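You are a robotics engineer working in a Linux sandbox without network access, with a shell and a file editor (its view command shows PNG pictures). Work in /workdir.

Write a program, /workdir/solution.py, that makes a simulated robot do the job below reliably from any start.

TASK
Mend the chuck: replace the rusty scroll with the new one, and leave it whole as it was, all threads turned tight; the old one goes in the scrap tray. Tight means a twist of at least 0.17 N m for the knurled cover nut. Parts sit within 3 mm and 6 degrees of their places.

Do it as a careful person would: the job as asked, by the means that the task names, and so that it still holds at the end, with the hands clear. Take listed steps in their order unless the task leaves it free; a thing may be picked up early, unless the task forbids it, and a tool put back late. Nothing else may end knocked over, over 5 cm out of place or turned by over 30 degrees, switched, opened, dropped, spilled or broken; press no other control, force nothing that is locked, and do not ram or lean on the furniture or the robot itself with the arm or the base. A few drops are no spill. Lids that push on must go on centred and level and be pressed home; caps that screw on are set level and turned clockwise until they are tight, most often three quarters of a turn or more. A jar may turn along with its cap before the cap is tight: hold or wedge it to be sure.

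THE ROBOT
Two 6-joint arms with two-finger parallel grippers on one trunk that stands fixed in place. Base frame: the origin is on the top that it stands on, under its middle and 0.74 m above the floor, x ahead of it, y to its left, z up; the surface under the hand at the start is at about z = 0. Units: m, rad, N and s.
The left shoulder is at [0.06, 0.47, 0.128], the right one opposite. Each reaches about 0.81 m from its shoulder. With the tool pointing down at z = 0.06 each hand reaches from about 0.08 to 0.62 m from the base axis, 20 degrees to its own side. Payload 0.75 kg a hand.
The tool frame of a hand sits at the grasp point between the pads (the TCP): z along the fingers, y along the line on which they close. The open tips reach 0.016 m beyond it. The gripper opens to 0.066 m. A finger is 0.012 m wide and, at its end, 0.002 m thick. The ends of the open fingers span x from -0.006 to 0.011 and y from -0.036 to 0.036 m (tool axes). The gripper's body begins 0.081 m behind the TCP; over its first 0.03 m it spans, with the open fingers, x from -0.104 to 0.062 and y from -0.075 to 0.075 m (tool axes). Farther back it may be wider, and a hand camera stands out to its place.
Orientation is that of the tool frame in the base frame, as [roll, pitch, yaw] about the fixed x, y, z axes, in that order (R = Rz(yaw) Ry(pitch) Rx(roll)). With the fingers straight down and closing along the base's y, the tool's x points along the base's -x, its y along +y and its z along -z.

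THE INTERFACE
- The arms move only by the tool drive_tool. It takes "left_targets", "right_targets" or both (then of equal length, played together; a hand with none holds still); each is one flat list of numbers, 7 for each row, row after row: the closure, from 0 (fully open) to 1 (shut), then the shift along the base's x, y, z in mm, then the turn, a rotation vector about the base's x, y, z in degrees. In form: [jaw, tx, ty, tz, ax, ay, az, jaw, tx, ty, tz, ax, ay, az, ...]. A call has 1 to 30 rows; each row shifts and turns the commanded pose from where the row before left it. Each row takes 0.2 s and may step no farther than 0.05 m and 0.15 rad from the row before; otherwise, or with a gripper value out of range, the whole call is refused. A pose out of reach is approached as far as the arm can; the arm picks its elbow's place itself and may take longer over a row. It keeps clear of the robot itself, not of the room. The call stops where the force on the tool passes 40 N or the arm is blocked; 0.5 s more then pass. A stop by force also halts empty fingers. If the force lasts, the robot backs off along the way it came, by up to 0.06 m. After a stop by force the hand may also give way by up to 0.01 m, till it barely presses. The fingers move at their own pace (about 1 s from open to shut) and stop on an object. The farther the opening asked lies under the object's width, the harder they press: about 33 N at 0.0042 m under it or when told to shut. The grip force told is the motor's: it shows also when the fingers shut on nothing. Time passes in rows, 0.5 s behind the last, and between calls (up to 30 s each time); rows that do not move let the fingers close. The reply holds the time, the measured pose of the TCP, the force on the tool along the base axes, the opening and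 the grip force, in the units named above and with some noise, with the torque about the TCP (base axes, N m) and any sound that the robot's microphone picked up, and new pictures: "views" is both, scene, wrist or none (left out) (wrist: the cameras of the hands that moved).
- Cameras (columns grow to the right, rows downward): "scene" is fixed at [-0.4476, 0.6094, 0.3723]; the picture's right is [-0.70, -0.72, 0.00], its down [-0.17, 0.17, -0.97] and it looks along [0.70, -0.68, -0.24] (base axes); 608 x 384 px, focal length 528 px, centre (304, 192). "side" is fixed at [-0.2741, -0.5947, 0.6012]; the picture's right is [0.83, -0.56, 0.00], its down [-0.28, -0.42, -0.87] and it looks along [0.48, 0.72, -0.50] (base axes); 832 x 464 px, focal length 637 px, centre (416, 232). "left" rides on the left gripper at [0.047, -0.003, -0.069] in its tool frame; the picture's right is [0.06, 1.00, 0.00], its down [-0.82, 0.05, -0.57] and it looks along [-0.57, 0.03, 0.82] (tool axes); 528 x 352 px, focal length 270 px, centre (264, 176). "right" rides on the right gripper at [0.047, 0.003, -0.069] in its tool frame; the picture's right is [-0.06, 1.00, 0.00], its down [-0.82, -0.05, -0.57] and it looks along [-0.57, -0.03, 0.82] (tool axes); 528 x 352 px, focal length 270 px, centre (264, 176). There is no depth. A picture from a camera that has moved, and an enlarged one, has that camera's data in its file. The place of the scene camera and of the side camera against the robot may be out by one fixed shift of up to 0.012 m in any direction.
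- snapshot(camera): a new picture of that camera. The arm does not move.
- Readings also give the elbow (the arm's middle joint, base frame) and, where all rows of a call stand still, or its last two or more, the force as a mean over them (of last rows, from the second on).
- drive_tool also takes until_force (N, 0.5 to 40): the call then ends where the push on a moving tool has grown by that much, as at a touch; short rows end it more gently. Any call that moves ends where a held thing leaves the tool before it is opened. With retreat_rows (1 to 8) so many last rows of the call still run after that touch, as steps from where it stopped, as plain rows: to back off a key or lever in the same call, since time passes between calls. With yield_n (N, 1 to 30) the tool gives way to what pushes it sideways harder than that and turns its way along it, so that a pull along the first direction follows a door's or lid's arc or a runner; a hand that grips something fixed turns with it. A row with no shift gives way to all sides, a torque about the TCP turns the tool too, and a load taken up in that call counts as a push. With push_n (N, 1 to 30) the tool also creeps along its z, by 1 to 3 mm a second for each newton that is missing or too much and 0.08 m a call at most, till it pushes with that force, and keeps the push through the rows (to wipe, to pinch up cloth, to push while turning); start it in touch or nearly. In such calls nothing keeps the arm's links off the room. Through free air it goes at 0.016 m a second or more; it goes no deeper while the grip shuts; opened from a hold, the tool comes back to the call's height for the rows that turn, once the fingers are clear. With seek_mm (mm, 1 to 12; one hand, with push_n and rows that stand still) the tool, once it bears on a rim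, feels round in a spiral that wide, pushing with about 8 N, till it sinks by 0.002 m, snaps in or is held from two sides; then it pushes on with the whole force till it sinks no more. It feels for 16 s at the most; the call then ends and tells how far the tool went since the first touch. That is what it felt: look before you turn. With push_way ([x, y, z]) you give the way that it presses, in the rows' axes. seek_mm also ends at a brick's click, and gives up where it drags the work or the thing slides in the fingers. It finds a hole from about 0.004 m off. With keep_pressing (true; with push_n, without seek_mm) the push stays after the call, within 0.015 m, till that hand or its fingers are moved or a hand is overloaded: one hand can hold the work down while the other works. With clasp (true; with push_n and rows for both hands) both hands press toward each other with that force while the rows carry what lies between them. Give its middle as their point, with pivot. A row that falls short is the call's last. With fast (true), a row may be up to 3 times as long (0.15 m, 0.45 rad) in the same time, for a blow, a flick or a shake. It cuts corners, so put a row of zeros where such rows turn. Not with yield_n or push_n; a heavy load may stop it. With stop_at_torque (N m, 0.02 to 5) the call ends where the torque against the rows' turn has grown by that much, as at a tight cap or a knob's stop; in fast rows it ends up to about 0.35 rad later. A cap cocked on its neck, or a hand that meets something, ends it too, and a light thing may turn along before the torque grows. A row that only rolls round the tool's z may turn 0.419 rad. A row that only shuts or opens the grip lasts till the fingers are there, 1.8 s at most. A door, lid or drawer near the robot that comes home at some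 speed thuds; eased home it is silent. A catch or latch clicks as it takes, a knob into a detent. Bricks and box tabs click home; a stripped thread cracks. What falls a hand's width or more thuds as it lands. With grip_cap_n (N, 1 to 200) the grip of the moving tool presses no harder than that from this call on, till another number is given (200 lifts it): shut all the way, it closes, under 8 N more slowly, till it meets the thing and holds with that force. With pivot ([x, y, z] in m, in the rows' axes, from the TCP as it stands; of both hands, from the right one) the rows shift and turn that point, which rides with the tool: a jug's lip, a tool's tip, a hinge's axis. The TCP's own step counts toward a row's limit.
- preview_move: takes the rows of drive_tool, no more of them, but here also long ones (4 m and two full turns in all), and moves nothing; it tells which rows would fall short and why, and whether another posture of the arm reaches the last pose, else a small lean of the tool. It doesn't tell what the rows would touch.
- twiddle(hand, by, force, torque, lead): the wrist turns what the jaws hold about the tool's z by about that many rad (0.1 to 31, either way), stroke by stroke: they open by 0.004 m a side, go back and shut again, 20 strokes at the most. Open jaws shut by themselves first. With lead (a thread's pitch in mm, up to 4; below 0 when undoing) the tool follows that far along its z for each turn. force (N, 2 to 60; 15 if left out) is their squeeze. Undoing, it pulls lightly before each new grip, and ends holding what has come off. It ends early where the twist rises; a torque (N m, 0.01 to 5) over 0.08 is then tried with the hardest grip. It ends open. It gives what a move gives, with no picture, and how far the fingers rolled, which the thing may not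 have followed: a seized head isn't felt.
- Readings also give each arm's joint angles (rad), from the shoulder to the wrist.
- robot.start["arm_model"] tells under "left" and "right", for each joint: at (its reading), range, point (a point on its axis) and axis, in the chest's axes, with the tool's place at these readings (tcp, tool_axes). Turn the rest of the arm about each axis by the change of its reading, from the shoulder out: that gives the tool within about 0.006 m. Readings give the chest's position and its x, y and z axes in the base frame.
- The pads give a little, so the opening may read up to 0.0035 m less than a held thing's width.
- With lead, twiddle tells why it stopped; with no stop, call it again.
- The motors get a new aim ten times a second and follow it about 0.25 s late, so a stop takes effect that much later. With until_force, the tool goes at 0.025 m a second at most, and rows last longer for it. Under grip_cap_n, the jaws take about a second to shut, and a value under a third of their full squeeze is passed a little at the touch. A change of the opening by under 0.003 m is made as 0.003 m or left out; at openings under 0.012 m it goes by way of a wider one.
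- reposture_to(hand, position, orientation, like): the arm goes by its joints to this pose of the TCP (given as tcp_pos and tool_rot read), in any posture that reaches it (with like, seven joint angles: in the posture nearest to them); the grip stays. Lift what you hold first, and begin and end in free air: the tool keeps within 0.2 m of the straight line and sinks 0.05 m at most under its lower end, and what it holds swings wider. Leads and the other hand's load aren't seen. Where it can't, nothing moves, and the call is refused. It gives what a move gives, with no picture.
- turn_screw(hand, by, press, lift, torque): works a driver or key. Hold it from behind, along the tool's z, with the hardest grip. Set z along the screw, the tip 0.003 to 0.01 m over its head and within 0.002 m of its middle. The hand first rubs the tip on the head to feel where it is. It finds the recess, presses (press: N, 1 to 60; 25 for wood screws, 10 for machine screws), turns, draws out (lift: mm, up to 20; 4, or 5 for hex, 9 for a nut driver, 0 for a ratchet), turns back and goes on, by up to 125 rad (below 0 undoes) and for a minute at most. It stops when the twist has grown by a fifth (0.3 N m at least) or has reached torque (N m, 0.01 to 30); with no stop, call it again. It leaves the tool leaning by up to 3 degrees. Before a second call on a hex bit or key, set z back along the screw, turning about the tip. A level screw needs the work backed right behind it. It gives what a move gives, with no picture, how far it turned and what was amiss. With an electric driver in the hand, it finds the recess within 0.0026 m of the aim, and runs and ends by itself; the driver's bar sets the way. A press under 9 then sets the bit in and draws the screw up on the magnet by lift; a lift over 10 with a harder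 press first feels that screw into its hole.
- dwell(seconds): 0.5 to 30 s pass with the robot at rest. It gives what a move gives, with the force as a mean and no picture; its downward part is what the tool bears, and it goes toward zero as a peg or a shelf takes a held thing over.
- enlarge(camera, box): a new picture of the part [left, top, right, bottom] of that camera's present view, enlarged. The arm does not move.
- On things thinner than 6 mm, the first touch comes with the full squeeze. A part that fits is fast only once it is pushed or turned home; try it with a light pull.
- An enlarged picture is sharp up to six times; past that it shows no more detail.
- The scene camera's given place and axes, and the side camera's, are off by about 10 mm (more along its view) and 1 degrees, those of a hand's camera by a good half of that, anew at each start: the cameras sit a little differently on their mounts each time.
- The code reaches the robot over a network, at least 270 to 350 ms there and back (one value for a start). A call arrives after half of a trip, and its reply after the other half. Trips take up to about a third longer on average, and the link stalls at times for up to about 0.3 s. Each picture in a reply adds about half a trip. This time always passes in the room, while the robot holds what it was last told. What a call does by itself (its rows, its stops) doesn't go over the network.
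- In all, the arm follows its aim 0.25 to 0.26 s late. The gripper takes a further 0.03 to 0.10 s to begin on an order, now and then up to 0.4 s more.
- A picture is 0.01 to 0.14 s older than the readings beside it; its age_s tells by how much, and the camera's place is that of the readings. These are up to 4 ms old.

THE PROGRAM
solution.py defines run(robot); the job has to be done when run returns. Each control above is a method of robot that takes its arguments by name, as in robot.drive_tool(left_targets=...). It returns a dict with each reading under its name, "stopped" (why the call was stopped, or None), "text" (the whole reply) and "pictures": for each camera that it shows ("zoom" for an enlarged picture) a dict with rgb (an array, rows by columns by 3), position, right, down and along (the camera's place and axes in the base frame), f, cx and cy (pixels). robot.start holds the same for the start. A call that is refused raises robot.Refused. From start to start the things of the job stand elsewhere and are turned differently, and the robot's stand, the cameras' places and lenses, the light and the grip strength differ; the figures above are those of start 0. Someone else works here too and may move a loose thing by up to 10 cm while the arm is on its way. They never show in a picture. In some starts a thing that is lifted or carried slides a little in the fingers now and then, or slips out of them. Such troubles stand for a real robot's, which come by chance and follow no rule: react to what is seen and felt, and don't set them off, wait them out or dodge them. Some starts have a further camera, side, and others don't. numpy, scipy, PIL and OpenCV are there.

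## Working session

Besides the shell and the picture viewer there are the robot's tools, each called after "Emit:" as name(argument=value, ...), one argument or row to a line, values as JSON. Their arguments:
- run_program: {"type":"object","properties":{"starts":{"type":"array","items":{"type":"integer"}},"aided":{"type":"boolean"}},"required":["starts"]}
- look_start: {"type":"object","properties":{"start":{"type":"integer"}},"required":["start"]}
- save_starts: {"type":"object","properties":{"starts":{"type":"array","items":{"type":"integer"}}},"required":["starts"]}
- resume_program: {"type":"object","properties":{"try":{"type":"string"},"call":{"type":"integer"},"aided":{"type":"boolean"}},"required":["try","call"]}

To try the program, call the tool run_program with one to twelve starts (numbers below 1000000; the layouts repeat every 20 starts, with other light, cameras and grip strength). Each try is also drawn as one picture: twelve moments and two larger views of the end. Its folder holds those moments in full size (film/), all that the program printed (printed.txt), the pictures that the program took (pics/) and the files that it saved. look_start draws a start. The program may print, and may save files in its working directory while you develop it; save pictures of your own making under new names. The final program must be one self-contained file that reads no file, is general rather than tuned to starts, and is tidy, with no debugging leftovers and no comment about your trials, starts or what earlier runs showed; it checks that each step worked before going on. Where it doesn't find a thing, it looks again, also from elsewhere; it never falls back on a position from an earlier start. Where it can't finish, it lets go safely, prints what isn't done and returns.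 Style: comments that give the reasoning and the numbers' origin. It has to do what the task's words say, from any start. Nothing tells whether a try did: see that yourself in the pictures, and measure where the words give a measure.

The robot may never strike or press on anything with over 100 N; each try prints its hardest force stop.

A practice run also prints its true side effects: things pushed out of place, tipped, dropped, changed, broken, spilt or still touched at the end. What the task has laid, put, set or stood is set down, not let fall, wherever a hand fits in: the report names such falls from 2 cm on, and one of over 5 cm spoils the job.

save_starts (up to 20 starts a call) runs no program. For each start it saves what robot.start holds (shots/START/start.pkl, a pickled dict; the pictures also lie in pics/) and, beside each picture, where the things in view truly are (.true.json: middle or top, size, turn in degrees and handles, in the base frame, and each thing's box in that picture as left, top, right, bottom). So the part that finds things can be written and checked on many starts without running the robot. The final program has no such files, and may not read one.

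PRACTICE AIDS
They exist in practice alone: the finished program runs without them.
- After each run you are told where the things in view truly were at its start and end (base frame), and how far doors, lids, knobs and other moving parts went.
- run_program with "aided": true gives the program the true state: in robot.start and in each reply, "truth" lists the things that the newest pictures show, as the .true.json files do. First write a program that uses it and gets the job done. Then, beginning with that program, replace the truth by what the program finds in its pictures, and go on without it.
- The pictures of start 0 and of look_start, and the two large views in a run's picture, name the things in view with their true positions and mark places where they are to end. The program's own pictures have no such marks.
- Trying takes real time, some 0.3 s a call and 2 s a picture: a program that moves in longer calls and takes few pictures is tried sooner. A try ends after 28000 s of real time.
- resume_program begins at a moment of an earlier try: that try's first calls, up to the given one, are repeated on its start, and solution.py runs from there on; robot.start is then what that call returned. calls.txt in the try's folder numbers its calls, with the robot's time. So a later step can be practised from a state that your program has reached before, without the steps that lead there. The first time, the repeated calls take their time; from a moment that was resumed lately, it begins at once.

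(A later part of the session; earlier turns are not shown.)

```bash
cd /workdir && cat src/f_job.py
```

```text
LOOKOUTS = [(0.17, -0.2, 90), (0.14, -0.25, 0), (0.22, -0.33, -40), (0.3, -0.42, 110), (0.22, -0.25, 190),
            (0.32, -0.56, 20)]


class Job:
    def __init__(self, robot):
        self.right, self.left = Hand(robot, 'right'), Hand(robot, 'left')
        self.table = Table()
        self.chuck = self.tray = None
        self.parts = []

    def steps(self):
        def task(text, name, deliver):
            return text, lambda: [self.carry(self.right, part, deliver) for part in self.parts if part.name == name]
        def one(name, i, deliver):
            return name, lambda: self.carry(self.right, [p for p in self.parts if p.name == name][i], deliver)
        three = range(3)
        return [('find the chuck and the new scroll', self.survey),
                ('find the scrap tray', self.survey_left),
                *[one('nut', i, self.park) for i in three],
                one('cover', 0, self.park),
                *[one('pinion', i, self.park) for i in three],
                ('put the rusty scroll in the tray', self.scrap),
                one('new scroll', 0, self.insert),
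                *[one('pinion', i, self.insert) for i in three],
                one('cover', 0, self.insert),
                *[one('nut', i, self.screw_on) for i in three]]

    # Keeping clear

    def heights(self, without=None):
        things = [((0, 0), 0.055, 0.11)] + [((-0.39 * (z - 0.11), 0), 0.025, z + 0.02) for z in np.arange(0.11, 0.5, 0.04)]
        things += [(hand.shoulder, 0.09, 0.2) for hand in (self.right, self.left)]
        if self.chuck is not None:
            things += [(self.chuck[:3, 3], 0.118, 0.01), (self.chuck[:3, 3], 0.066, STUD_TOP)]
        if self.tray is not None:
            things.append((self.tray, 0.108, 0.032))
        things += [(p.pose[:3, 3], p.kind.radius, apply(p.pose, p.kind.hull)[:, 2].max())
                   for p in self.parts if p.pose is not None and p is not without]
        return self.table.heights(things)

    def intrusion(self, heights, T, points):
        """How far each of these points of the tool lies under the heights when the tool is at T."""
        points = apply(T, points)
        return heights[self.table.index(points)] - points[:, 2]

    def travel(self, hand, target):
        """Go to the target, or as low over it as is clear. The way is kept low, so that a part that slips
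        out does not fall far, and rises only where something stands."""
        heights = ndimage.maximum_filter(self.heights(hand.load), 7)
        points = hand_points(hand.width)
        if hand.load:
            points = np.vstack([points, apply(hand.held, hand.load.kind.hull)])
        poses = [hand.tool] + [hand.tool_at(q, hand.errors) for q in hand.path_to([target], 0.015)]
        low = min(poses[0][2, 3], target[2, 3])
        for T in poses[1:-1]:
            arm = (T[:3, 3] - hand.shoulder) * [1, 1, 0]
            T[:3, 3] = hand.shoulder + arm * max(1, 0.19 / norm(arm)) + UP * low
        need = np.array([T[2, 3] + max(0, self.intrusion(heights, T, points).max() + 0.016) for T in poses])
        need[1:-1] = ndimage.maximum_filter1d(need, 3)[1:-1]
        need = np.minimum(np.maximum.accumulate(need), np.maximum.accumulate(need[::-1])[::-1])
        way = []
        for i, T in enumerate(poses):
            for z in (need[i], need[min(i + 1, len(need) - 1)]):
                pose = shifted(T, UP * (max(z, need[i]) - T[2, 3]))
                if not way or norm(gap(way[-1], pose)) > 0.001:
                    way.append(pose)
        way = [T if T[2, 3] < 0.12 or hand.reaches(T) or (leant := hand.within_reach(T, T[:3, 3])) is None else leant
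               for T in way]
        for _ in range(2):
            stopped = hand.move(*way, rest=1)
            if norm(gap(hand.tool, way[-1])[:3]) < 0.02:
                return
            way = way[int(np.argmin([norm(gap(hand.tool, T)) for T in way])):]
            if stopped:
                self.rise(hand, 0.03)
                way = [shifted(T, UP * 0.03) for T in way[:-1]] + way[-1:]
        raise GiveUp(f'the {hand.side} arm is held up on its way')

    def rise(self, hand, by):
        hand.move(shifted(hand.tool, UP * by))

    def go_high(self, hand, x, y, yaw):
        """Go to a place above everything on the table, leaning outward if need be."""
        T = downward([x, y, 0.3], yaw)
        T = hand.within_reach(T, T[:3, 3])
        if T is None:
            return False
        first = shifted(hand.tool, UP * max(0, 0.29 - hand.tool[2, 3]))
        first = hand.within_reach(first, first[:3, 3])
        hand.move(*([] if first is None else [first]), T, step=0.03, rest=2)
        return True

    def withdraw(self, hand):
        x, y, _ = hand.shoulder
        self.go_high(hand, x + 0.2, y * 0.8, 0)

    # Looking

    def survey(self):
        hand = self.right
        self.withdraw(self.left)
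        shots = []
        for x, y, yaw in LOOKOUTS:
            if not self.go_high(hand, x, y, math.radians(yaw)):
                continue
            if len(hand.finger_sightings) < 3:
                hand.set_jaws((0.066, 0.04, 0.02)[len(hand.finger_sightings)])
                hand.sight_fingers()
                hand.set_jaws(0.066)
            shots.append(hand.look())
            self.sight_chuck(hand, shots[-1], closed_chuck())
        if self.chuck is None:
            raise GiveUp('the chuck is not in sight')
        self.chuck[:2, 3] -= hand.errors[12:14]
        hand.errors[12:14] = 0
        shots += self.calibrate(hand, [(0, 0.22, 0), (70, 0.21, 0), (150, 0.21, 0), (90, 0.19, -12), (110, 0.17, 0)])

        def part(name, kind, colour, place, yaw=0.0):
            seat = self.chuck @ upright(place, yaw)
            return Part(name, kind, colour, seat, seat)
        self.nuts = [part('nut', NUT, 'grey', s + UP * 0.092) for s in STUDS]
        self.cover = part('cover', COVER, 'green', UP * 0.088)
        self.pinions = [part('pinion', PINION, 'black', 0.056 * level(a) + UP * 0.077, a + np.pi) for a in SLOT_ANGLES]
        self.old = part('rusty scroll', SCROLL, 'rust', UP * 0.0555)
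        self.new = Part('new scroll', SCROLL, 'steel', self.old.seat)
        self.parts = [*self.nuts, self.cover, *self.pinions, self.old, self.new]
        for shot in shots:
            shot.T = hand.tool_at(shot.q, hand.errors) @ hand.mount
            self.table.note(shot)
        if not any(self.follow_up(hand, self.new, shot) for shot in shots):
            self.find(hand, self.new)

    def survey_left(self):
        hand = self.left
        self.withdraw(self.right)
        c = self.chuck[:3, 3]
        yaw = hand.outward(c)
        for width in (0.066, 0.04, 0.02):
            hand.set_jaws(width)
            hand.sight_fingers()
        hand.set_jaws(0.066)
        self.go_high(hand, *(c - 0.18 * level(yaw))[:2], yaw)
        self.sight_chuck(hand, hand.look(), closed_chuck())
        yaw = math.degrees(yaw)
        self.calibrate(hand, [(yaw, 0.22, 0), (yaw + 70, 0.21, 0), (yaw - 60, 0.2, 0), (yaw, 0.17, 0)])
        self.find_tray()
        self.withdraw(hand)

    def sight_chuck(self, hand, shot, shape):
        """Look for the chuck in the shot and, if it is there, calibrate the arm by it."""
        if len(hand.sightings) > 1:
            priors = [self.chuck]
        else:
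            yaws = np.radians(np.arange(0, 360, 15)) if self.chuck is None else [heading(self.chuck)]
            priors = [upright(p, yaw) for p in self.table.blobs(shot, 'green', 0.092, *COVER.blob)[:4] for yaw in yaws]
        spread = np.array([0.02] * 3 + [0.08] * 3)
        fits = [Fit([shot], shape, T, spread, COARSE) for T in priors]
        if not fits:
            return False
        fit = best_fit([shot], shape, max(fits, key=lambda f: f.hits).T, spread / 2, COARSE)
        if fit.score < 0.7 or fit.points < 150 or tilt(fit.T) > 0.25 or abs(fit.T[2, 3]) > 0.06:
            return False
        if self.chuck is None:
            self.chuck = upright(fit.T[:3, 3] * [1, 1, 0], heading(fit.T))
        hand.add_sighting(shot, fit, self.chuck)
        return True

    def calibrate(self, hand, views):
        """Sight the chuck from close above it, at these yaws, heights and leans."""
        c, shots = self.chuck[:3, 3], []
        for yaw, z, lean in views:
            yaw = math.radians(yaw)
            T = hand.within_reach(downward(c - 0.03 * level(yaw) + UP * z, yaw, math.radians(lean)), c + UP * 0.09)
            if T is not None:
                hand.move(shifted(T, UP * max(0, hand.tool[2, 3] - T[2, 3]) / 2), T, step=0.03, rest=2)
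                shots.append(hand.look())
                self.sight_chuck(hand, shots[-1], closed_chuck())
        if len(hand.sightings) < 3:
            raise GiveUp(f'the {hand.side} camera does not make out the chuck')
        return shots

    def find_tray(self):
        hand = self.left
        c = self.chuck[:3, 3]
        places = [] if self.tray is None else [(*self.tray[:2], hand.outward(c))]
        places += [(c[0], c[1] + 0.3, -np.pi / 2), (c[0], c[1] + 0.2, 0), (0.3, 0.3, np.pi / 2), (0.3, 0.45, 0)]
        for x, y, yaw in places:
            for _ in range(2):
                if not self.go_high(hand, *(np.array([x, y, 0]) - 0.06 * level(yaw))[:2], yaw):
                    break
                shot = hand.look()
                self.table.note(shot)
                found = self.table.blobs(shot, 'red', 0.024, 0.07, 0.085)
                if not found:
                    break
                if norm(found[0][:2] - (x, y)) < 0.04:
                    self.tray = found[0]
                    return
                x, y = found[0][:2]
        raise GiveUp('the scrap tray is not in sight')

    def find(self, hand, part):
        """Measure where the part is: at its last known place, else near it, else anywhere on the table."""
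        views = []
        if part.pose is not None:
            if self.inspect(hand, part, part.pose):
                return
            p, yaw = part.pose[:3, 3], heading(hand.tool) + np.pi
            views = [(*(p - 0.08 * level(yaw + a))[:2], yaw + a) for a in (0, 2.1, -2.1)]
        for x, y, yaw in views + [(x, y, math.radians(yaw)) for x, y, yaw in LOOKOUTS]:
            hand.set_jaws(0.066)
            if self.go_high(hand, x, y, yaw):
                shot = hand.look()
                self.table.note(shot)
                if self.follow_up(hand, part, shot):
                    return
        raise GiveUp(f'the {part.name} is not in sight')

    def follow_up(self, hand, part, shot):
        return any(self.inspect(hand, part, guess) for guess in self.candidates(part, shot))

    def candidates(self, part, shot):
        """The poses of the spots in the shot that have the part's colour and outline and are no other known thing."""
        k = part.kind
        heights = self.heights(part)
        others = [p for p in self.parts if p is not part and p.pose is not None]
        for floor in (0, part.seat[2, 3]) if k is NUT else (0,):
            for p in self.table.blobs(shot, part.colour, floor + 0.012, *k.blob):
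                p = p + UP * floor
                on_chuck = norm(p[:2] - self.chuck[:2, 3]) < 0.065
                if (on_chuck != (floor > 0) or heights[self.table.index(p)] > floor + 2 * k.radius + 0.01
                        or any(norm(other.pose[:3, 3] - p) < 0.6 * other.kind.radius + 0.007 for other in others)):
                    continue
                fits = [Fit([shot], part.outline(T), T, [0.006] * 3 + [0.02, 0.02, 0.2], MEDIUM) for T in part.ways_to_lie(p)]
                fit = max(fits, key=lambda f: f.score * (f.points > 50))
                if fit.score > 0.68 and fit.points > 50:
                    yield shifted(fit.T, UP * (floor - apply(fit.T, k.hull)[:, 2].min()))

    def perched(self, part, shot, guess):
        """The pose of a part that has come to lie higher or lower than guessed, maybe aslant, if there is one."""
        spread = np.array([0.008, 0.008, 0.005, 0.12, 0.12, 0.15])
        fits = [Fit([shot], part.outline(guess), shifted(guess, UP * z), spread, COARSE)
                for z in np.arange(-0.042, 0.05, 0.007) if guess[2, 3] + z > -0.002]
        fit = max(fits, key=lambda f: f.score * (f.points > 50))
        if fit.score > 0.62 and fit.points > 50:
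            yield fit.T

    def inspect(self, hand, part, guess):
        """Hover over the guessed pose and fit the part's outline; on success the part's pose is set."""
        k, before = part.kind, part.pose
        for _ in range(5):
            part.pose = guess
            T = None if guess is None else self.grasp(hand, part)
            if T is None:
                break
            hand.set_jaws(k.opening)
            self.travel(hand, shifted(T, UP * 0.045))
            shot = hand.look()
            aslant = tilt(guess) > 0.08
            spread = np.r_[0.005, 0.005, 0.003, [0.06 if aslant else 0.015] * 2, 0.1]
            fit = best_fit([shot], part.outline(guess), guess, spread, COARSE, tries=8, enough=0.8)
            if k is NUT and not part.at_seat:
                T = fit.T @ rigid(turn([0, np.pi, 0]), 2 * DISC)
                flipped = best_fit([shot], part.outline(T), T, spread, COARSE, tries=3)
                fit = max(fit, flipped, key=lambda f: f.score + 0.1 * part.toppled(f.T))
            if fit.score < (0.5 if part.at_seat else 0.6) or fit.points < 40:
                guess = next(itertools.chain(self.candidates(part, shot), self.perched(part, shot, guess)), None)
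            elif norm(gap(guess, fit.T)[:3]) > 0.008:
                guess = fit.T
            else:
                part.pose = fit.T
                return True
        part.pose = before
        return False

    def measure_held(self, hand):
        """Fit the part in the fingers. The pads fix it along y and about x; it may slide otherwise."""
        k = hand.load.kind
        if k is NUT and abs(hand.skew) > 0.3:
            return
        shot = hand.look([132, 88, 396, 264] if k in (NUT, PINION) else None)
        shot.T = hand.mount
        spread = np.array([0.002, 0.0004, 0.003, 0.01, 0.008 if k is PINION else 0.04, 0.08 if k is COVER else 0.005])
        fits = [Fit([shot], k.outline, shifted(hand.held, UP * slide), spread, COARSE) for slide in (0, 0.004, 0.008, 0.012)]
        fit = max(fits, key=lambda f: f.score + 0.1 * (f is fits[0]))
        if k is PINION and fit.score < 0.5:
            spread[4] = 0.08
            drooped = [nudged(hand.held, np.array([0, 0, 0.017, 0, 1, 0]) * a) for a in (0.15, 0.3, 0.45, 0.6)]
            fit = max([fit] + [Fit([shot], k.outline, T, spread, COARSE) for T in drooped],
                      key=lambda f: f.score + 0.2 * (f is fit))
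        if fit.score > 0.45:
            hand.held = fit.T

    def seated(self, hand, part):
        """Check from above that the part which was let go lies in its seat. If not, it is to be found anew."""
        k = part.kind
        spread = np.array([0.003, 0.003, 0.001 if k is PINION else 0.002, 0.01, 0.01, 0.03])
< truncated lines 301-314 >
... hand, part):
        """The tool's pose for taking the part: within reach, clear of its neighbours, with little turning."""
        heights = ndimage.maximum_filter(self.heights(part), 3)
        points = hand_points(part.kind.opening)
        points = points[points[:, 2] < 0]
        choices = []
        for i, T in enumerate(self.grasps(hand, part)):
            above = hand.within_reach(shifted(T, UP * 0.06), T[:3, 3] + UP * 0.06, 0.35)
            T = hand.within_reach(T if above is None else rigid(above[:3, :3], T[:3, 3]), T[:3, 3], 0.35)
            if T is not None:
                blocked = 0 if part.at_seat else self.intrusion(heights, T, points).clip(0).sum()
                choices.append((blocked, i, T))
                if blocked == 0:
                    break
        return min(choices)[2] if choices else None

    def grasps(self, hand, part):
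        """The ways to take the part, the best first."""
        k, pose = part.kind, part.pose
        outward = hand.outward(pose[:3, 3])
        around = np.radians(sorted(range(-120, 121, 20), key=abs))
        if part.toppled(pose):
            faces = outward + around if tilt(pose) > 2.8 else [math.atan2(pose[1, 2], pose[0, 2])]
            middle = apply(pose, DISC)
            tips = middle + UP * max(0, 0.009 - middle[2])
            poses = [downward(tips, yaw + back * np.pi, lean if back else -lean)
                     for lean in (MOST_LEAN, MOST_LEAN / 2, 0) for yaw in faces for back in (1, 0)]
            return [shifted(T, -0.012 * T[:3, 2] - 0.003 * T[:3, 0]) for T in poses]
        if k is PINION:
            yaws = [0, 0.1, -0.1, 0.2, -0.2]
        elif k is COVER:
            yaws = sorted(STUD_ANGLES, key=lambda a: abs(wrap(heading(part.seat) + a - hand.outward(part.seat[:3, 3]))))
        else:
            yaws = outward - heading(pose) + around
        return [pose @ part.grasp(yaw) for yaw in yaws]

    def carry(self, hand, part, deliver):
        """Pick the part up and deliver it; where it slips out or does not go home, find it and begin again."""
        misses = 0
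        for _ in range(14):
            try:
                if hand.load is None and not self.pick(hand, part):
                    self.let_go(hand, part)
                    part.pose = part.pose.copy()
                elif misses == 3 or (part.kind is NUT and abs(hand.skew) > 0.3 and deliver != self.park):
                    misses = 0
                    self.park(hand, part)
                elif deliver(hand, part):
                    return
                else:
                    misses += 1
            except Slipped:
                print(f'The {part.name} slipped out of the fingers.')
                T = hand.tool @ hand.held
                if norm(T[:2, 3] - part.seat[:2, 3]) < 0.01:
                    part.pose = shifted(part.nearest_seat(T), UP * part.kind.landing)
                else:
                    floor = min(self.heights(part)[self.table.index(T[:3, 3])], T[2, 3])
                    part.pose = part.lying(np.r_[T[:2, 3], floor * (floor > 0.02)], heading(T))
                self.let_go(hand, part)
        raise GiveUp(f'the {part.name} would not go to its place')

    def let_go(self, hand, part):
        hand.set_jaws(part.kind.opening)
        self.rise(hand, 0.035)

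    def pick(self, hand, part):
        """Grip the part and lift it; False if that fails."""
        if part.pose is part.seat:
            hand.set_jaws(part.kind.opening)
            self.travel(hand, shifted(self.grasp(hand, part), UP * 0.04))
            if hand is self.left:
                self.sight_chuck(hand, hand.look(), open_chuck)
        else:
            self.find(hand, part)
        if part.kind is NUT and part.at_seat:
            self.unscrew(part)
        elif hand.descend(self.grasp(hand, part)):
            hand.set_jaws(0)
        if not hand.holds(part):
            return False
        held = inv(hand.tool) @ part.pose
        held[1, 3] = 0
        if part.kind is PINION:
            shaft = held[:3, 0] * [1, 0, 1] / norm(held[::2, 0])
            held[:3, :3] = np.c_[shaft, [0, 1, 0], np.cross(shaft, [0, 1, 0])]
        hand.load, hand.held = part, held
        return self.lift(hand)

    def lift(self, hand):
        """Draw the part straight up till it is free; False if it is stuck."""
        part, T = hand.load, hand.tool
        height = 0.022 + part.kind.clear * part.at_seat
        for z in [*np.arange(0.004, height - 0.003, 0.007), height]:
            if hand.move(shifted(T, UP * z)) or hand.force[2] < -26:
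                hand.touch(shifted(T, -UP * 0.004))
                return False
        self.measure_held(hand)
        return True

    def release(self, hand):
        part = hand.load
        part.pose = hand.tool @ hand.held
        hand.set_jaws(part.kind.width + 0.005)
        hand.drive([np.zeros(6)] * 4)
        self.let_go(hand, part)

    def set_down(self, hand, rest):
        """Lower the part to this pose and let go; False if it met something too early."""
        self.travel(hand, shifted(rest @ inv(hand.held), UP * 0.025))
        self.measure_held(hand)
        T = rest @ inv(hand.held)
        if hand.descend(shifted(T, UP * 0.008)):
            hand.touch(shifted(T, -UP * 0.009))
            if hand.tool[2, 3] < T[2, 3] + 0.006:
                self.release(hand)
                return True
        self.rise(hand, 0.03)
        return False

    def resting(self, hand, p, yaw):
        """The pose in which to put the held part down at p: as it should lie, or as near to that as the hand can lean."""
        lean = np.clip(-hand.skew - hand.load.kind.pitch, -MOST_LEAN, MOST_LEAN)
        return hand.load.standing(p, (downward(p, yaw, lean) @ hand.held)[:3, :3])

    def free_spot(self, hand, part):
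        """The nearest pose on bare table with room for the part and for the hand that takes it up again."""
        k, table, now = part.kind, self.table, hand.tool
        heights = self.heights(part)
        bare = ndimage.binary_closing(table.bare, iterations=2) & (heights < 0.02) & ~table.disc(self.chuck[:3, 3], 0.11)
        for other in self.parts:
            if other is not part and other.pose is not None:
                bare &= ~table.disc(other.pose[:3, 3], other.kind.radius)
        room = ndimage.distance_transform_edt(bare) * table.CELL
        arm = table.cells - hand.shoulder
        reach, inward = norm(arm, axis=2), -np.sign(hand.shoulder[1]) * arm[..., 1]
        heights = ndimage.maximum_filter(heights, 7)
        points = hand_points(k.opening)
        points = points[points[:, 2] < -0.02]
        for margin, nearest, rear in ((0.028, 0.21, 0.03), (0.024, 0.19, -0.03), (0.016, 0.17, -0.03)):
            good = (room > k.radius + margin) & (reach > nearest) & (reach < 0.52)
            good &= (table.cells[..., 0] > rear) & (arm[..., 0] > -1.5 * inward)
            spots = table.cells[::2, ::2][good[::2, ::2]]
            for p in spots[np.argsort(norm(spots - now[:3, 3], axis=1))]:
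                for roll in sorted(np.arange(-2.5, 2.6, 0.5), key=lambda roll: abs(roll - hand.q[5])):
                    rest = self.resting(hand, p, hand.outward(p) - roll)
                    T = rest @ inv(hand.held)
                    if self.intrusion(heights, T, points).max() < -0.005 and hand.reaches(T):
                        return rest
        raise GiveUp(f'there is no room to put the {part.name} down')

    def park(self, hand, part):
        rest = self.free_spot(hand, part)
        if not self.set_down(hand, rest):
            self.table.bare &= ~self.table.disc(rest[:3, 3], part.kind.radius + 0.02)
            return False
        part.pose = part.lying(part.pose[:3, 3] * [1, 1, 0], heading(part.pose))
        return True

    def scrap(self):
        self.withdraw(self.right)
        self.find_tray()
        self.carry(self.left, self.old, self.put_in_tray)
        self.withdraw(self.left)

    def put_in_tray(self, hand, part):
        """Set the part down in the tray. If there is no tray round it, that has been moved: look for it again."""
        if self.set_down(hand, self.resting(hand, self.tray + UP * 0.004, hand.outward(self.tray))):
            shot, p = hand.look(), part.pose[:3, 3]
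            (red, seen), (dull_red, _) = (self.table.flatten(shot, colour, 0.01) for colour in ('red', 'rust'))
            around = seen & self.table.disc(p, 0.064) & ~self.table.disc(p, 0.054)
            if (red | dull_red)[around].sum() > 0.8 * around.sum():
                return True
        elif not self.park(hand, part):
            return False
        self.find_tray()
        return False

    def home(self, hand):
        """The tool's pose that puts the held part on its seat."""
        part = hand.load
        seat = part.seat
        if part.kind in (SCROLL, NUT):
            wish = hand.outward(seat[:3, 3]) + (START_ROLL if part.kind is NUT else 0)
            seat = upright(seat[:3, 3], wish - heading(hand.tool) - np.pi + heading(hand.tool @ hand.held))
        elif part.kind is COVER:
            turns = [seat @ upright([0, 0, 0], a) for a in SLOT_ANGLES]
            seat = next((T for T in turns if hand.reaches(T @ inv(hand.held))), seat)
        return shifted(seat, UP * part.kind.landing) @ inv(hand.held)

    def enter(self, hand, part):
        """Put the held part into its seat (a nut: on its thread) and keep hold; False if it stays high."""
        k = part.kind
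        self.travel(hand, shifted(self.home(hand), UP * (k.clear + 0.02)))
        self.measure_held(hand)
        T = self.home(hand)
        inward = part.seat[:3, 0] * (k is PINION)
        above = shifted(T, UP * (k.clear + 0.004) + 0.001 * inward)
        if hand.descend(above):
            hand.settle(above, 0.0005)
            if k is PINION:
                hand.touch(shifted(T, UP * 0.004 + 0.001 * inward))
                if hand.tool[2, 3] < T[2, 3] + 0.008:
                    hand.settle(shifted(T, UP * 0.003 - 0.0025 * inward), tries=2)
            hand.touch(shifted(T, -UP * 0.006 - 0.0025 * inward))
            if hand.tool[2, 3] > T[2, 3] + 0.002 and k is not PINION:
                hand.drive([np.zeros(6)] * 10, push_n=6 if k is NUT else 10, seek_mm=3 if k is NUT else 4)
                hand.touch(shifted(T, -UP * 0.006))
                self.measure_held(hand)
                T = self.home(hand)
            miss = gap(T, hand.tool)
            if norm(miss[:2]) < 0.004 and miss[2] < (0.003 if k is PINION else 0.0022):
                return True
        hand.move(shifted(T, UP * (k.clear + 0.012)), step=0.005)
        return False

    def insert(self, hand, part):
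        if not self.enter(hand, part):
            return False
        self.release(hand)
        return self.seated(hand, part)

    # Nuts

    def regrip(self, nut, height, roll):
        """Let go of the nut, turn the wrist to this angle above it and grip it again; height is over its seat."""
        hand = self.right

        def pose(above):
            return downward(nut.seat[:3, 3] + UP * (height + NUT.grip[2] + above), heading(hand.tool) + np.pi)
        for _ in range(3):
            hand.set_jaws(NUT.opening)
            hand.move(pose(0.003), pose(0.026))
            hand.roll(roll - hand.q[5])
            if hand.descend(pose(0)):
                hand.set_jaws(0)
                if hand.holds(nut):
                    return True
        return False

    def stroke(self, nut, turned, angle, **options):
        """Grip the nut, which stands so many rad off its seat, and turn it; tells the new angle and if it stopped."""
        hand = self.right
        if not self.regrip(nut, np.clip(turned * PITCH, 0, THREAD), -math.copysign(START_ROLL, angle)):
            return turned, False
        before = hand.q[5]
        stopped = hand.roll(angle, **options)
        return turned - (hand.q[5] - before), stopped

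    def unscrew(self, nut):
        """Turn the nut till it is off its thread, and keep hold of it."""
        hand = self.right
        turned = np.clip(nut.pose[2, 3] - nut.seat[2, 3] - 0.003, 0, THREAD - 0.002) / PITCH
        tight = turned == 0
        for _ in range(16):
            if tight:
                turned, tight = self.stroke(nut, 0, -0.5, step=0.1)[0], False
            else:
                turned, tight = self.stroke(nut, turned, -2 * START_ROLL, stop_at_torque=0.15)
            if not hand.holds(nut):
                return
            if turned * PITCH > THREAD + 0.0001 and not tight:
                nut.pose = shifted(nut.seat, UP * THREAD)
                return
        raise GiveUp('a nut does not come off')

    def screw_on(self, hand, nut):
        if not self.enter(hand, nut):
            return False
        hand.load, nut.pose = None, nut.seat.copy()
        drag = self.run_down(nut)
        tight = drag is not None and self.tighten(nut, drag)
        self.let_go(hand, nut)
        return tight and self.seated(hand, nut)

    def run_down(self, nut):
        """Turn the nut till it bears. Gives the wrist's own friction, or None if the nut did not stop at its seat."""
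        hand = self.right
        before = hand.q[5]
        hand.roll(START_ROLL - before, stop_at_torque=0.12)
        turned, drags = THREAD / PITCH - (hand.q[5] - before), []
        for _ in range(11):
            step = 0.38 if turned > 2 * START_ROLL + 1 else 0.13
            turned, stopped = self.stroke(nut, turned, 2 * START_ROLL, step=step, stop_at_torque=0.12)
            if not hand.holds(nut):
                break
            if not stopped:
                drags.append(hand.torque[2])
            elif turned < np.pi and drags:
                return np.median(drags)
        return None

    def tighten(self, nut, drag):
        hand, twists, twist = self.right, [], 0
        for _ in range(4):
            if twist > 0.25 or not self.regrip(nut, 0, 0):
                break
            for _ in range(9):
                hand.roll(0.05)
                twists.append(hand.torque[2] - drag)
            twist = sorted(twists)[-2]
        return twist > 0.17

    def leave(self):
        """Put down whatever is still held and take both hands out of the way."""
        for hand in (self.right, self.left):
            with contextlib.suppress(GiveUp, Slipped):
                if hand.load:
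                    self.park(hand, hand.load)
            with contextlib.suppress(Slipped):
                if hand.load:
                    hand.touch(shifted(hand.tool, -UP * hand.tool[2, 3]))
            if hand.jaw == 1:
                hand.set_jaws(min(0.066, hand.width + 0.016))
            self.withdraw(hand)


START_ROLL = 2.8
MOST_LEAN = 0.63


def run(robot):
    job = Job(robot)
    steps = job.steps()
    try:
        while steps:
            steps[0][1]()
            steps.pop(0)
    except GiveUp as reason:
        print(f'Stopped, as {reason}. Not done:', '; '.join(name for name, _ in steps))
    job.leave()
```

```bash
cd /workdir && cat src/d_arm.py src/dbg.py
```

```text
class Slipped(Exception):
    """The part is not in the fingers where it should be."""


class GiveUp(Exception):
    """The job cannot go on."""


class Chain:
    """Kinematics of one arm, from robot.start["arm_model"]."""

    JOINTS = [0, 1, 3, 4, 5, 6]     # the third entry of the seven is a dummy that never moves

    def __init__(self, start, side):
        model = start['arm_model'][side]
        chest = UP * round(start['chest position'][2], 3)
        axes = np.array(model['axis'])[self.JOINTS]
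        self.axes = axes / norm(axes, axis=1)[:, None]
        self.points = np.array(model['point'])[self.JOINTS] + chest
        self.q0 = np.array(model['at'])[self.JOINTS]
        self.limits = np.array(model['range'])[self.JOINTS]
        self.T0 = rigid(Rotation.from_matrix(np.array(model['tool_axes']).T).as_matrix(), model['tcp'] + chest)

    def forward(self, q):
        """The tool's pose and the Jacobian."""
        R, t, axes, points = np.eye(3), np.zeros(3), [], []
        for axis, point, Q in zip(self.axes, self.points, turn(self.axes * (q - self.q0)[:, None])):
            axes.append(R @ axis)
            points.append(R @ point + t)
            t = t + R @ (point - Q @ point)
            R = R @ Q
        T = rigid(R, t) @ self.T0
        return T, np.vstack([np.cross(axes, T[:3, 3] - np.array(points)).T, np.array(axes).T])

    def inverse(self, T, q):
        q = np.array(q, float)
        for _ in range(40):
            now, J = self.forward(q)
            step = np.linalg.solve(J.T @ J + 1e-6 * np.eye(6), J.T @ gap(now, T))
            size = abs(step).max()
            q += step * min(1.0, 0.4 / max(size, 1e-9))
            if size < 1e-6:
                break
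        return q


class Hand:
    """One arm with its gripper and camera. Poses are true poses, not readings."""

    SPREAD = np.r_[[0.05] * 6, [0.006] * 3, [0.01] * 3, 0.03, 0.03, 0.012]

    PLAY = np.array([4, 12, 10, 3.5, 3.5, 4]) * 1e-3
    SAG = np.array([0, -12, -12, 0, 2, 0]) * 1e-3

    def __init__(self, robot, side):
        self.robot, self.side = robot, side
        self.chain = Chain(robot.start, side)
        self.errors = np.zeros(15)      # joint offsets, camera shift and turn, shift of the arm's foot
        self.sightings, self.finger_sightings = [], []
        self.jaw = 0.0
        self.slack = np.zeros(6)
        self.load, self.held = None, None       # the part in the fingers and its pose in the tool frame
        self.shoulder = self.chain.points[0] * [1, 1, 0]
        self.take(robot.start)
        picture = robot.start['pictures'][side]
        axes = Rotation.from_matrix(np.array([picture['right'], picture['down'], picture['along']]).T).as_matrix()
        self.nominal_mount = inv(self.chain.forward(self.q)[0]) @ rigid(axes, picture['position'])

    def take(self, reply):
        """Keep a reply's readings. Joint angles and pose are rounded apart, so fusing them gains a digit."""
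        def get(name):
            return reply[self.side + '_' + name]
        self.reply = reply
        q = np.array(get('joint angles'))[Chain.JOINTS]
        T, J = self.chain.forward(q)
        told = rigid(Rotation.from_euler('xyz', get('tool_rot')).as_matrix(), get('tcp_pos'))
        w = np.array([6, 6, 6, 1, 1, 1.0])
        self.q = q + np.linalg.lstsq(np.vstack([J * w[:, None], np.eye(6)]),
                                     np.r_[gap(T, told) * w, np.zeros(6)], rcond=None)[0]
        self.width, self.grip = get('gripper_width'), get('gripper_force')
        self.force = np.array(reply.get(self.side + '_mean force', get('ft_force')))
        self.torque = np.array(get('torque'))
        return reply

    # Calibration

    def tool_at(self, q, errors):
        return shifted(self.chain.forward(q + errors[:6])[0], errors[12:])

    def mount_at(self, errors):
        return nudged(self.nominal_mount, errors[6:12])

    @property
    def tool(self):
        return self.tool_at(self.q, self.errors)

    @property
    def mount(self):
        return self.mount_at(self.errors)

    def calibrate(self):
        def misfit(x):
            errors = x * self.SPREAD
            mount = self.mount_at(errors)
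            parts = [x]
            for q, seen, truly, weight in self.sightings:
                parts.append(weight @ gap(self.tool_at(q, errors) @ mount @ seen, truly))
            for seen, weight in self.finger_sightings:
                parts.append(weight @ gap(mount @ seen, np.eye(4)))
            return np.concatenate(parts)
        self.errors = least_squares(misfit, self.errors / self.SPREAD, method='lm').x * self.SPREAD

    @staticmethod
    def weight(fit, floor):
        cover = 2 * inv(fit.info + np.diag([1e2] * 3 + [1.0] * 3)) + floor
        return np.linalg.cholesky(inv(cover)).T

    def add_sighting(self, shot, fit, truly):
        J = self.chain.forward(shot.q)[1]
        J[:3] += np.cross(J[3:].T, truly[:3, 3] - self.tool_at(shot.q, self.errors)[:3, 3]).T
        floor = J @ J.T * 0.0006 ** 2 + np.diag([0.0001 ** 2] * 3 + [0.001 ** 2] * 3)
        self.sightings.append((shot.q, inv(shot.T) @ fit.T, truly, self.weight(fit, floor)))
        self.calibrate()
        shot.T = self.tool_at(shot.q, self.errors) @ self.mount

    def picture(self, box=None):
        if box is None:
            return self.robot.snapshot(camera=self.side)['pictures'][self.side]
        return self.robot.enlarge(camera=self.side, box=box)['pictures']['zoom']

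    def look(self, box=None):
        """A picture from the hand's camera with the fingers masked out."""
        shot = Shot(self.picture(box), self.tool @ self.mount)
        shot.q = self.q
        y = self.width / 2
        finger = np.array([[-0.003, y - 0.001, 0.017], [0.010, y - 0.001, 0.017], [0.010, y + 0.004, 0.017],
                           [0.016, y + 0.017, -0.014], [0.024, y + 0.036, -0.045], [-0.014, y + 0.002, -0.014],
                           [-0.026, y + 0.004, -0.05], [0.022, y + 0.004, -0.05]])
        for side in (1, -1):
            shot.hide(apply(self.tool, finger * [1, side, 1]))
        return shot

    def sight_fingers(self):
        shot = Shot(self.picture([132, 88, 396, 264] if self.width < 0.05 else None), self.mount)
        loose = not self.finger_sightings
        spread = np.array([0.008 if loose else 0.002] * 3 + [0.01] * 3)
        fit = best_fit([shot], finger_outline(self.width), np.eye(4), spread,
                       (40, 28) + COARSE if loose else COARSE, tries=12, enough=0.8)
        if fit.score > 0.6:
            floor = np.diag([0.0001 ** 2] * 3 + [0.003 ** 2] * 3)
            self.finger_sightings.append((inv(shot.T) @ fit.T, self.weight(fit, floor)))
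            self.calibrate()

    # Motion

    def joints_for(self, T, near=None):
        """The joint readings at which the tool truly stands at T."""
        near = self.q if near is None else near
        return self.chain.inverse(shifted(T, -self.errors[12:]), near + self.errors[:6]) - self.errors[:6]

    def outward(self, p):
        """The direction from the shoulder to this point."""
        return math.atan2(*(p - self.shoulder)[1::-1])

    def posture(self, T):
        """The joint readings for T with the elbow up and room to spare at all joints; None if there are none."""
        waist = wrap(self.outward(T[:3, 3]) - self.outward(self.tool[:3, 3]) + self.q[0])
        q = np.array([waist, 0.2, 1.3, 0, 1.5, 0])
        q[5] = twist(self.tool_at(q, self.errors), T)
        q = self.joints_for(T, q)
        q[5] = wrap(q[5])
        low, high = self.chain.limits.T
        good = (norm(gap(self.tool_at(q, self.errors), T)) < 1e-3 and q[2] > 0.4 and abs(q[3]) < 1
                and (q > low + 0.08).all() and (q < high - 0.08).all())
        return q if good else None

    def reaches(self, T):
        return self.posture(T) is not None

    def within_reach(self, T, pivot, most=0.6):
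        """T, or T leant outward about the pivot by as little as brings it within reach; None if nothing does."""
        across = np.cross(level(self.outward(T[:3, 3])), UP)
        for lean in np.arange(0, most + 0.01, 0.05):
            R = turn(across * lean)
            leant = rigid(R, pivot - R @ pivot) @ T
            if self.reaches(leant):
                return leant
        return None

    def drive(self, steps, **options):
        """Play rows of shift (m) and turn (rad) with the present closure; tell whether the call was stopped."""
        for i in range(0, len(steps), 30):
            rows = [float(x) for s in steps[i:i + 30] for x in (self.jaw, *(s[:3] * 1000), *np.degrees(s[3:]))]
            reply = self.take(self.robot.drive_tool(**{self.side + '_targets': rows}, **options))
            if reply['stopped']:
                self.slack = np.clip(-self.SAG, -self.PLAY, self.PLAY)
            if self.load and not self.holds(self.load):
                raise Slipped
            if reply['stopped']:
                return True
        return False

    def follow(self, path, rest=0, relax=False, **options):
        """Take the joints through these readings, making up for their dead band where they reverse."""
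        q, slack = self.q, self.slack
        begin = aim = q + self.SAG + slack
        pose, rows, before = self.chain.forward(aim)[0], [], q
        longest = 0.42 if options.get('fast') else 0.145
        for after in path:
            step = after - before
            way = np.sign(step) * (abs(step) > 0.0011)
            taken = np.where(way != 0, way * np.maximum(way * slack, 0.4 * self.PLAY), 0 * slack if relax else slack)
            aim = aim + step + taken - slack
            row = gap(pose, self.chain.forward(aim)[0])
            parts = math.ceil(max(norm(row[:3]) / 0.048, norm(row[3:]) / longest, 1e-6))
            row /= parts
            row[:3] = row[:3].round(4)
            for _ in range(parts):
                rows.append(row)
                pose = nudged(pose, row)
            slack, before = taken, after
        stopped = self.drive(rows + [np.zeros(6)] * rest, **options)
        if not stopped:
            self.slack = np.clip(self.slack + (aim - begin) - (self.q - q), -self.PLAY, self.PLAY)
        return stopped

    def path_to(self, targets, step=0.03):
        """Joint readings along straight lines through the true poses, the last joint kept within its range."""
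        path, q, T = [], self.q, self.tool
        for target in targets:
            spin = twist(T, target)
            T = T @ upright([0, 0, 0], spin)
            way = gap(T, target)
            roll, change = q[5], self.joints_for(target, q + np.eye(6)[5] * spin)[5]
            change = np.clip(wrap(change), *self.chain.limits[5] * 0.99) - roll
            n = max(1, math.ceil(max(norm(way[:3]) / step, norm(way[3:]) / 0.11, abs(change) / 0.13)))
            q = q + np.eye(6)[5] * spin
            for k in range(1, n + 1):
                q = self.joints_for(nudged(T, way * k / n), q)
                path.append(np.r_[q[:5], roll + change * k / n])
            q, T = path[-1], target
        return path

    def move(self, *targets, step=0.02, rest=0, **options):
        return self.follow(self.path_to(targets, step), rest, **options)

    def settle(self, T, sideways=0.0006, height=0.0015, tries=6):
        for _ in range(tries):
            miss = gap(self.tool, T)
            if norm(miss[:2]) < sideways and abs(miss[2]) < height and norm(miss[3:]) < 0.012:
                return True
            if self.force[2] > 11 or self.move(T):
                break
        return False

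    def descend(self, T):
        """Come down on T in ever shorter steps, each from the measured pose; False if something is in the way."""
        for above in (0.03, 0.02, 0.012, 0.006, 0.003, 0):
            if above == 0 or above < self.tool[2, 3] - T[2, 3]:
                if self.move(shifted(T, UP * above)) or self.force[2] > 16:
                    return False
        self.settle(T, 0.001, 0.002, 5)
        return norm(gap(self.tool, T)[:3]) < 0.004

    def touch(self, T, step=0.003):
        """Go down toward T in short steps, each from the measured pose, till something bears."""
        stalls = 0
        while stalls < 3 and self.force[2] < 9 and (high := self.tool[2, 3] - T[2, 3]) > 0.001:
            self.move(shifted(T, UP * max(0, high - step)))
            stalls = stalls + 1 if self.tool[2, 3] - T[2, 3] > high - 0.0008 else 0

    def roll(self, angle, step=0.38, **options):
        """Turn the last joint alone; above 0 is clockwise seen from behind the hand."""
        n = max(1, math.ceil(abs(angle) / step))
        path = [self.q + np.eye(6)[5] * angle * k / n for k in range(1, n + 1)]
        return self.follow(path, fast=step > 0.14, **options)

    @property
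    def skew(self):
        """By how much the held part's z is tipped from the tool's, about the tool's y."""
        return math.atan2(self.held[0, 2], -self.held[2, 2])

    def set_jaws(self, width):
        if width > 0:
            self.load = None
        self.jaw = float(np.clip(1 - width / 0.066, 0, 1))
        self.drive([np.zeros(6)] * 2)

    def holds(self, part):
        return self.grip > 10 and abs(self.width - part.kind.width) < 0.004


import pickle,builtins,os,traceback,time
np.set_printoptions(precision=4,suppress=True,linewidth=220)
DATA=[]; CALLS=[]; rad=math.radians; STATE={'t':0,'truth':[],'depth':0}
def draw(v,shape,T,im=None,k=1,col=(0,255,0)):
    if im is None:
        im=cv2.resize(v.rgb[...,::-1],None,fx=k,fy=k,interpolation=cv2.INTER_CUBIC)
    P,n,off,ok=measure(v,shape,T,2.5)
    for u,g in zip(v.project(P),ok&(abs(off)<0.8)):
        cv2.circle(im,tuple(((u+.5)*k-.5).round().astype(int).tolist()),0 if k<2 else 1,col if g else (0,0,255),-1)
    return im
def load(d):
    pic=dict(d['pic'])
    if 'png' in pic: pic['rgb']=cv2.imdecode(pic['png'],1)
    v=Shot(pic,d['T']); v.hidden=np.unpackbits(d['hidden'])[:v.h*v.w].reshape(v.h,v.w)
    v.q=d['q']; return v
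def mm(x): return np.r_[np.array(x[:3])*1000,np.degrees(x[3:])].round(1)
def P3(T): return None if T is None else '[%.1f %.1f %.1f y%.0f t%.1f]'%(*T[:3,3]*1000,np.degrees(heading(T)),np.degrees(tilt(T)))
class Counted:
    def __init__(s,robot,n=0): s.r=robot; s.n=n; s.start=robot.start; s.Refused=robot.Refused
    def __getattr__(s,name):
        f=getattr(s.r,name)
        def g(**kw):
            s.n+=1; r=f(**kw); CALLS.append((name,kw,{k:v for k,v in r.items() if k not in('pictures','text','truth')}))
            STATE['t']=r.get('t',STATE['t']); STATE['n']=s.n
            if r.get('pictures'): STATE['truth']=r.get('truth',[])
            if r.get('heard'): log('HEARD',r['heard'])
            st=r.get('stopped')
            if st and not any(w in st for w in ('sank','grown','touch','torque','as much as was asked')): log('STOP',st[:110])
            return r
        return g
class _P(pickle.Pickler):
    def persistent_id(s,o):
        if isinstance(o,Counted): return 'robot'
        if isinstance(o,Kind): return 'cls:'+[k for k,v in globals().items() if v is o and k.isupper()][0]
        if isinstance(o,type) and globals().get(o.__name__) is o and o.__module__==Counted.__module__: return 'cls:'+o.__name__
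        if isinstance(o,dict) and 'pictures' in o and o.get('pictures'): return 'none'
def restore(robot,path):
    class U(pickle.Unpickler):
        def persistent_load(s,k): return robot if k=='robot' else {} if k=='none' else globals()[k[4:]]
    return U(open('/workdir/runs/'+path,'rb')).load()
_log=None
def log(*a):
    if _log: builtins.print('%5.0f #%d'%(STATE['t'],STATE.get('n',0)),' '*STATE['depth'],*a,file=_log,flush=True)
def print(*a): log(*a); builtins.print(*a)
def truth_of(name,T):
    t=[t for t in STATE['truth'] if name in t['name'] and 'centre' in t]
    if not t or T is None: return ''
    t=min(t,key=lambda t:norm(np.array(t['centre'])-T[:3,3])); return 'true %s y%.0f t%.0f'%((np.array(t['centre'])*1000).round().astype(int),t['yaw'],t['tilt'])
def hook(cls,name,after):
    f=getattr(cls,name)
    def g(*a,**k):
        STATE['depth']+=1
        try: r=f(*a,**k)
        finally: STATE['depth']-=1
        m=after(r,*a,**k)
        if m: log(name,m)
        return r
    setattr(cls,name,g)
FITS=[]
def _looked(v,h,box=None):
    DATA.append(dict(tag=traceback.extract_stack()[-3].name,t=STATE['t'],side=h.side,pic=dict(png=cv2.imencode('.png',v.rgb)[1],f=v.f,cx=v.centre[0]+.5,cy=v.centre[1]+.5),T=v.T,hidden=np.packbits(v.hidden),q=v.q,tool=h.tool,width=h.width,truth=STATE['truth'],mount=h.mount,held=h.held,load=h.load and h.load.name)); FITS.clear()
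def _fitted(r,f,*a,**k): FITS.append(f); del FITS[:-40]
def _best(): 
    if not FITS: return 'nofit'
    f=max(FITS,key=lambda f:f.score); return 'pic%d s%.2f/%d'%(len(DATA)-1,f.score,f.points)
def _pose(part,T):
    if T is not None and DATA: DATA[-1].update(part=part.name,fit=T)
    return P3(T)+' '+truth_of(part.name,T) if T is not None else ''
def install():
    hook(Hand,'look',_looked); hook(Fit,'__init__',_fitted)
    hook(Hand,'sight_fingers',lambda r,h:'%s n%d %s'%(h.side,len(h.finger_sightings),_best()))
    hook(Hand,'add_sighting',lambda r,h,v,f,C:'%s pic%d s%.2f/%d was %s'%(h.side,len(DATA)-1,f.score,f.points,mm(gap(C,f.T))))
    hook(Job,'sight_chuck',lambda r,j,*a:None if r else 'FAIL '+_best())
    hook(Job,'inspect',lambda r,j,h,p,g:'%s %s %s %s d%s'%(p.name,'ok' if r else 'FAIL',_best(),_pose(p,p.pose if r else g),mm(gap(g,p.pose))[:3] if r else ''))
    hook(Job,'measure_held',lambda r,j,h:'%s rel %s %.1f %s'%(_best(),(h.held[:3,3]*1000).round(1),np.degrees(math.asin(h.held[0,2])),_pose(h.load,h.tool@h.held)))
    hook(Job,'find_tray',lambda r,j:'%s %s'%(j.tray,truth_of('scrap tray',upright(j.tray))))
    hook(Job,'free_spot',lambda r,j,h,p:P3(r))
    hook(Job,'lift',lambda r,j,h:None if r else 'STUCK')
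    hook(Job,'set_down',lambda r,j,h,T:None if r else 'FAIL')
    hook(Job,'enter',lambda r,j,h,p:'ok' if r else 'FAIL')
    hook(Job,'stroke',lambda r,j,n,t,a,**k:'%.1f->%.2f %s Tz %.2f e%s F%s'%(a,r[0],'STOP' if r[1] else '',j.right.torque[2],((j.right.tool[:3,3]-n.seat[:3,3])*1000).round(1),j.right.force.round()) if r[1] or abs(a)<1 or VERBOSE else None)
    hook(Hand,'touch',lambda r,h,T,*a:'e%s Fz %.1f'%(mm(gap(T,h.tool))[:3],h.force[2]))
    hook(Job,'tighten',lambda r,j,n,drag:'drag %.2f Tz %s'%(drag,[c[2]['right_torque'][2] for c in CALLS[-11:-2]])+('' if r else ' FAIL'))
    hook(Job,'seated',lambda r,j,h,p:'%s %s %s d%s %s'%(p.name,'ok' if r else 'FAIL',_best(),(gap(p.seat,max(FITS,key=lambda f:f.score).T)[:3]@p.seat[:3,:3]*1000).round(1),truth_of(p.name,p.seat)))
    hook(Job,'pick',lambda r,j,h,p:None if r else 'FAIL w%.4f g%.0f'%(h.width,h.grip))
    hook(Job,'regrip',lambda r,j,*a:None if r else 'FAIL')
    hook(Job,'run_down',lambda r,j,*a:None if r is not None else 'FAIL')
    hook(Job,'put_in_tray',lambda r,j,*a:None if r else 'FAIL')
    hook(Hand,'descend',lambda r,h,T:None if r else 'FAIL e%s F%s'%(mm(gap(T,h.tool)),h.force))
VERBOSE=False; RESUME=None; LAST=99
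def finish(job):
    pickle.dump((DATA,dict(calls=CALLS,bare=job.table.bare,heights=job.heights())),open('data.pkl','wb'))
def run(robot):
    global _log
    _log=open('log.txt','w'); install(); robot=Counted(robot); first=0; t0=time.time()
    if RESUME: robot.n,first,job=restore(robot,RESUME)
    else: job=Job(robot)
    try:
        for i,(name,step) in enumerate(job.steps()):
            if i<first or i>LAST: continue
            _P(open(f'cp_{i}.pkl','wb')).dump((robot.n,i,job)); log('==',i,name,'cp call',robot.n)
            step()
            if i<2: h=(job.right,job.left)[i]; log('errors',np.degrees(h.errors[:6]).round(1),mm(h.errors[6:12]),(h.errors[12:]*1000).round(1),P3(job.chuck))
        job.leave(); print('DONE %.0fs real, %.0f cpu'%(time.time()-t0,time.process_time()))
    except GiveUp as e: print('GIVEUP in',i,name,':',e); job.leave()
    except Exception: print('CRASH in',i,name,traceback.format_exc()[-700:])
    finish(job)
```

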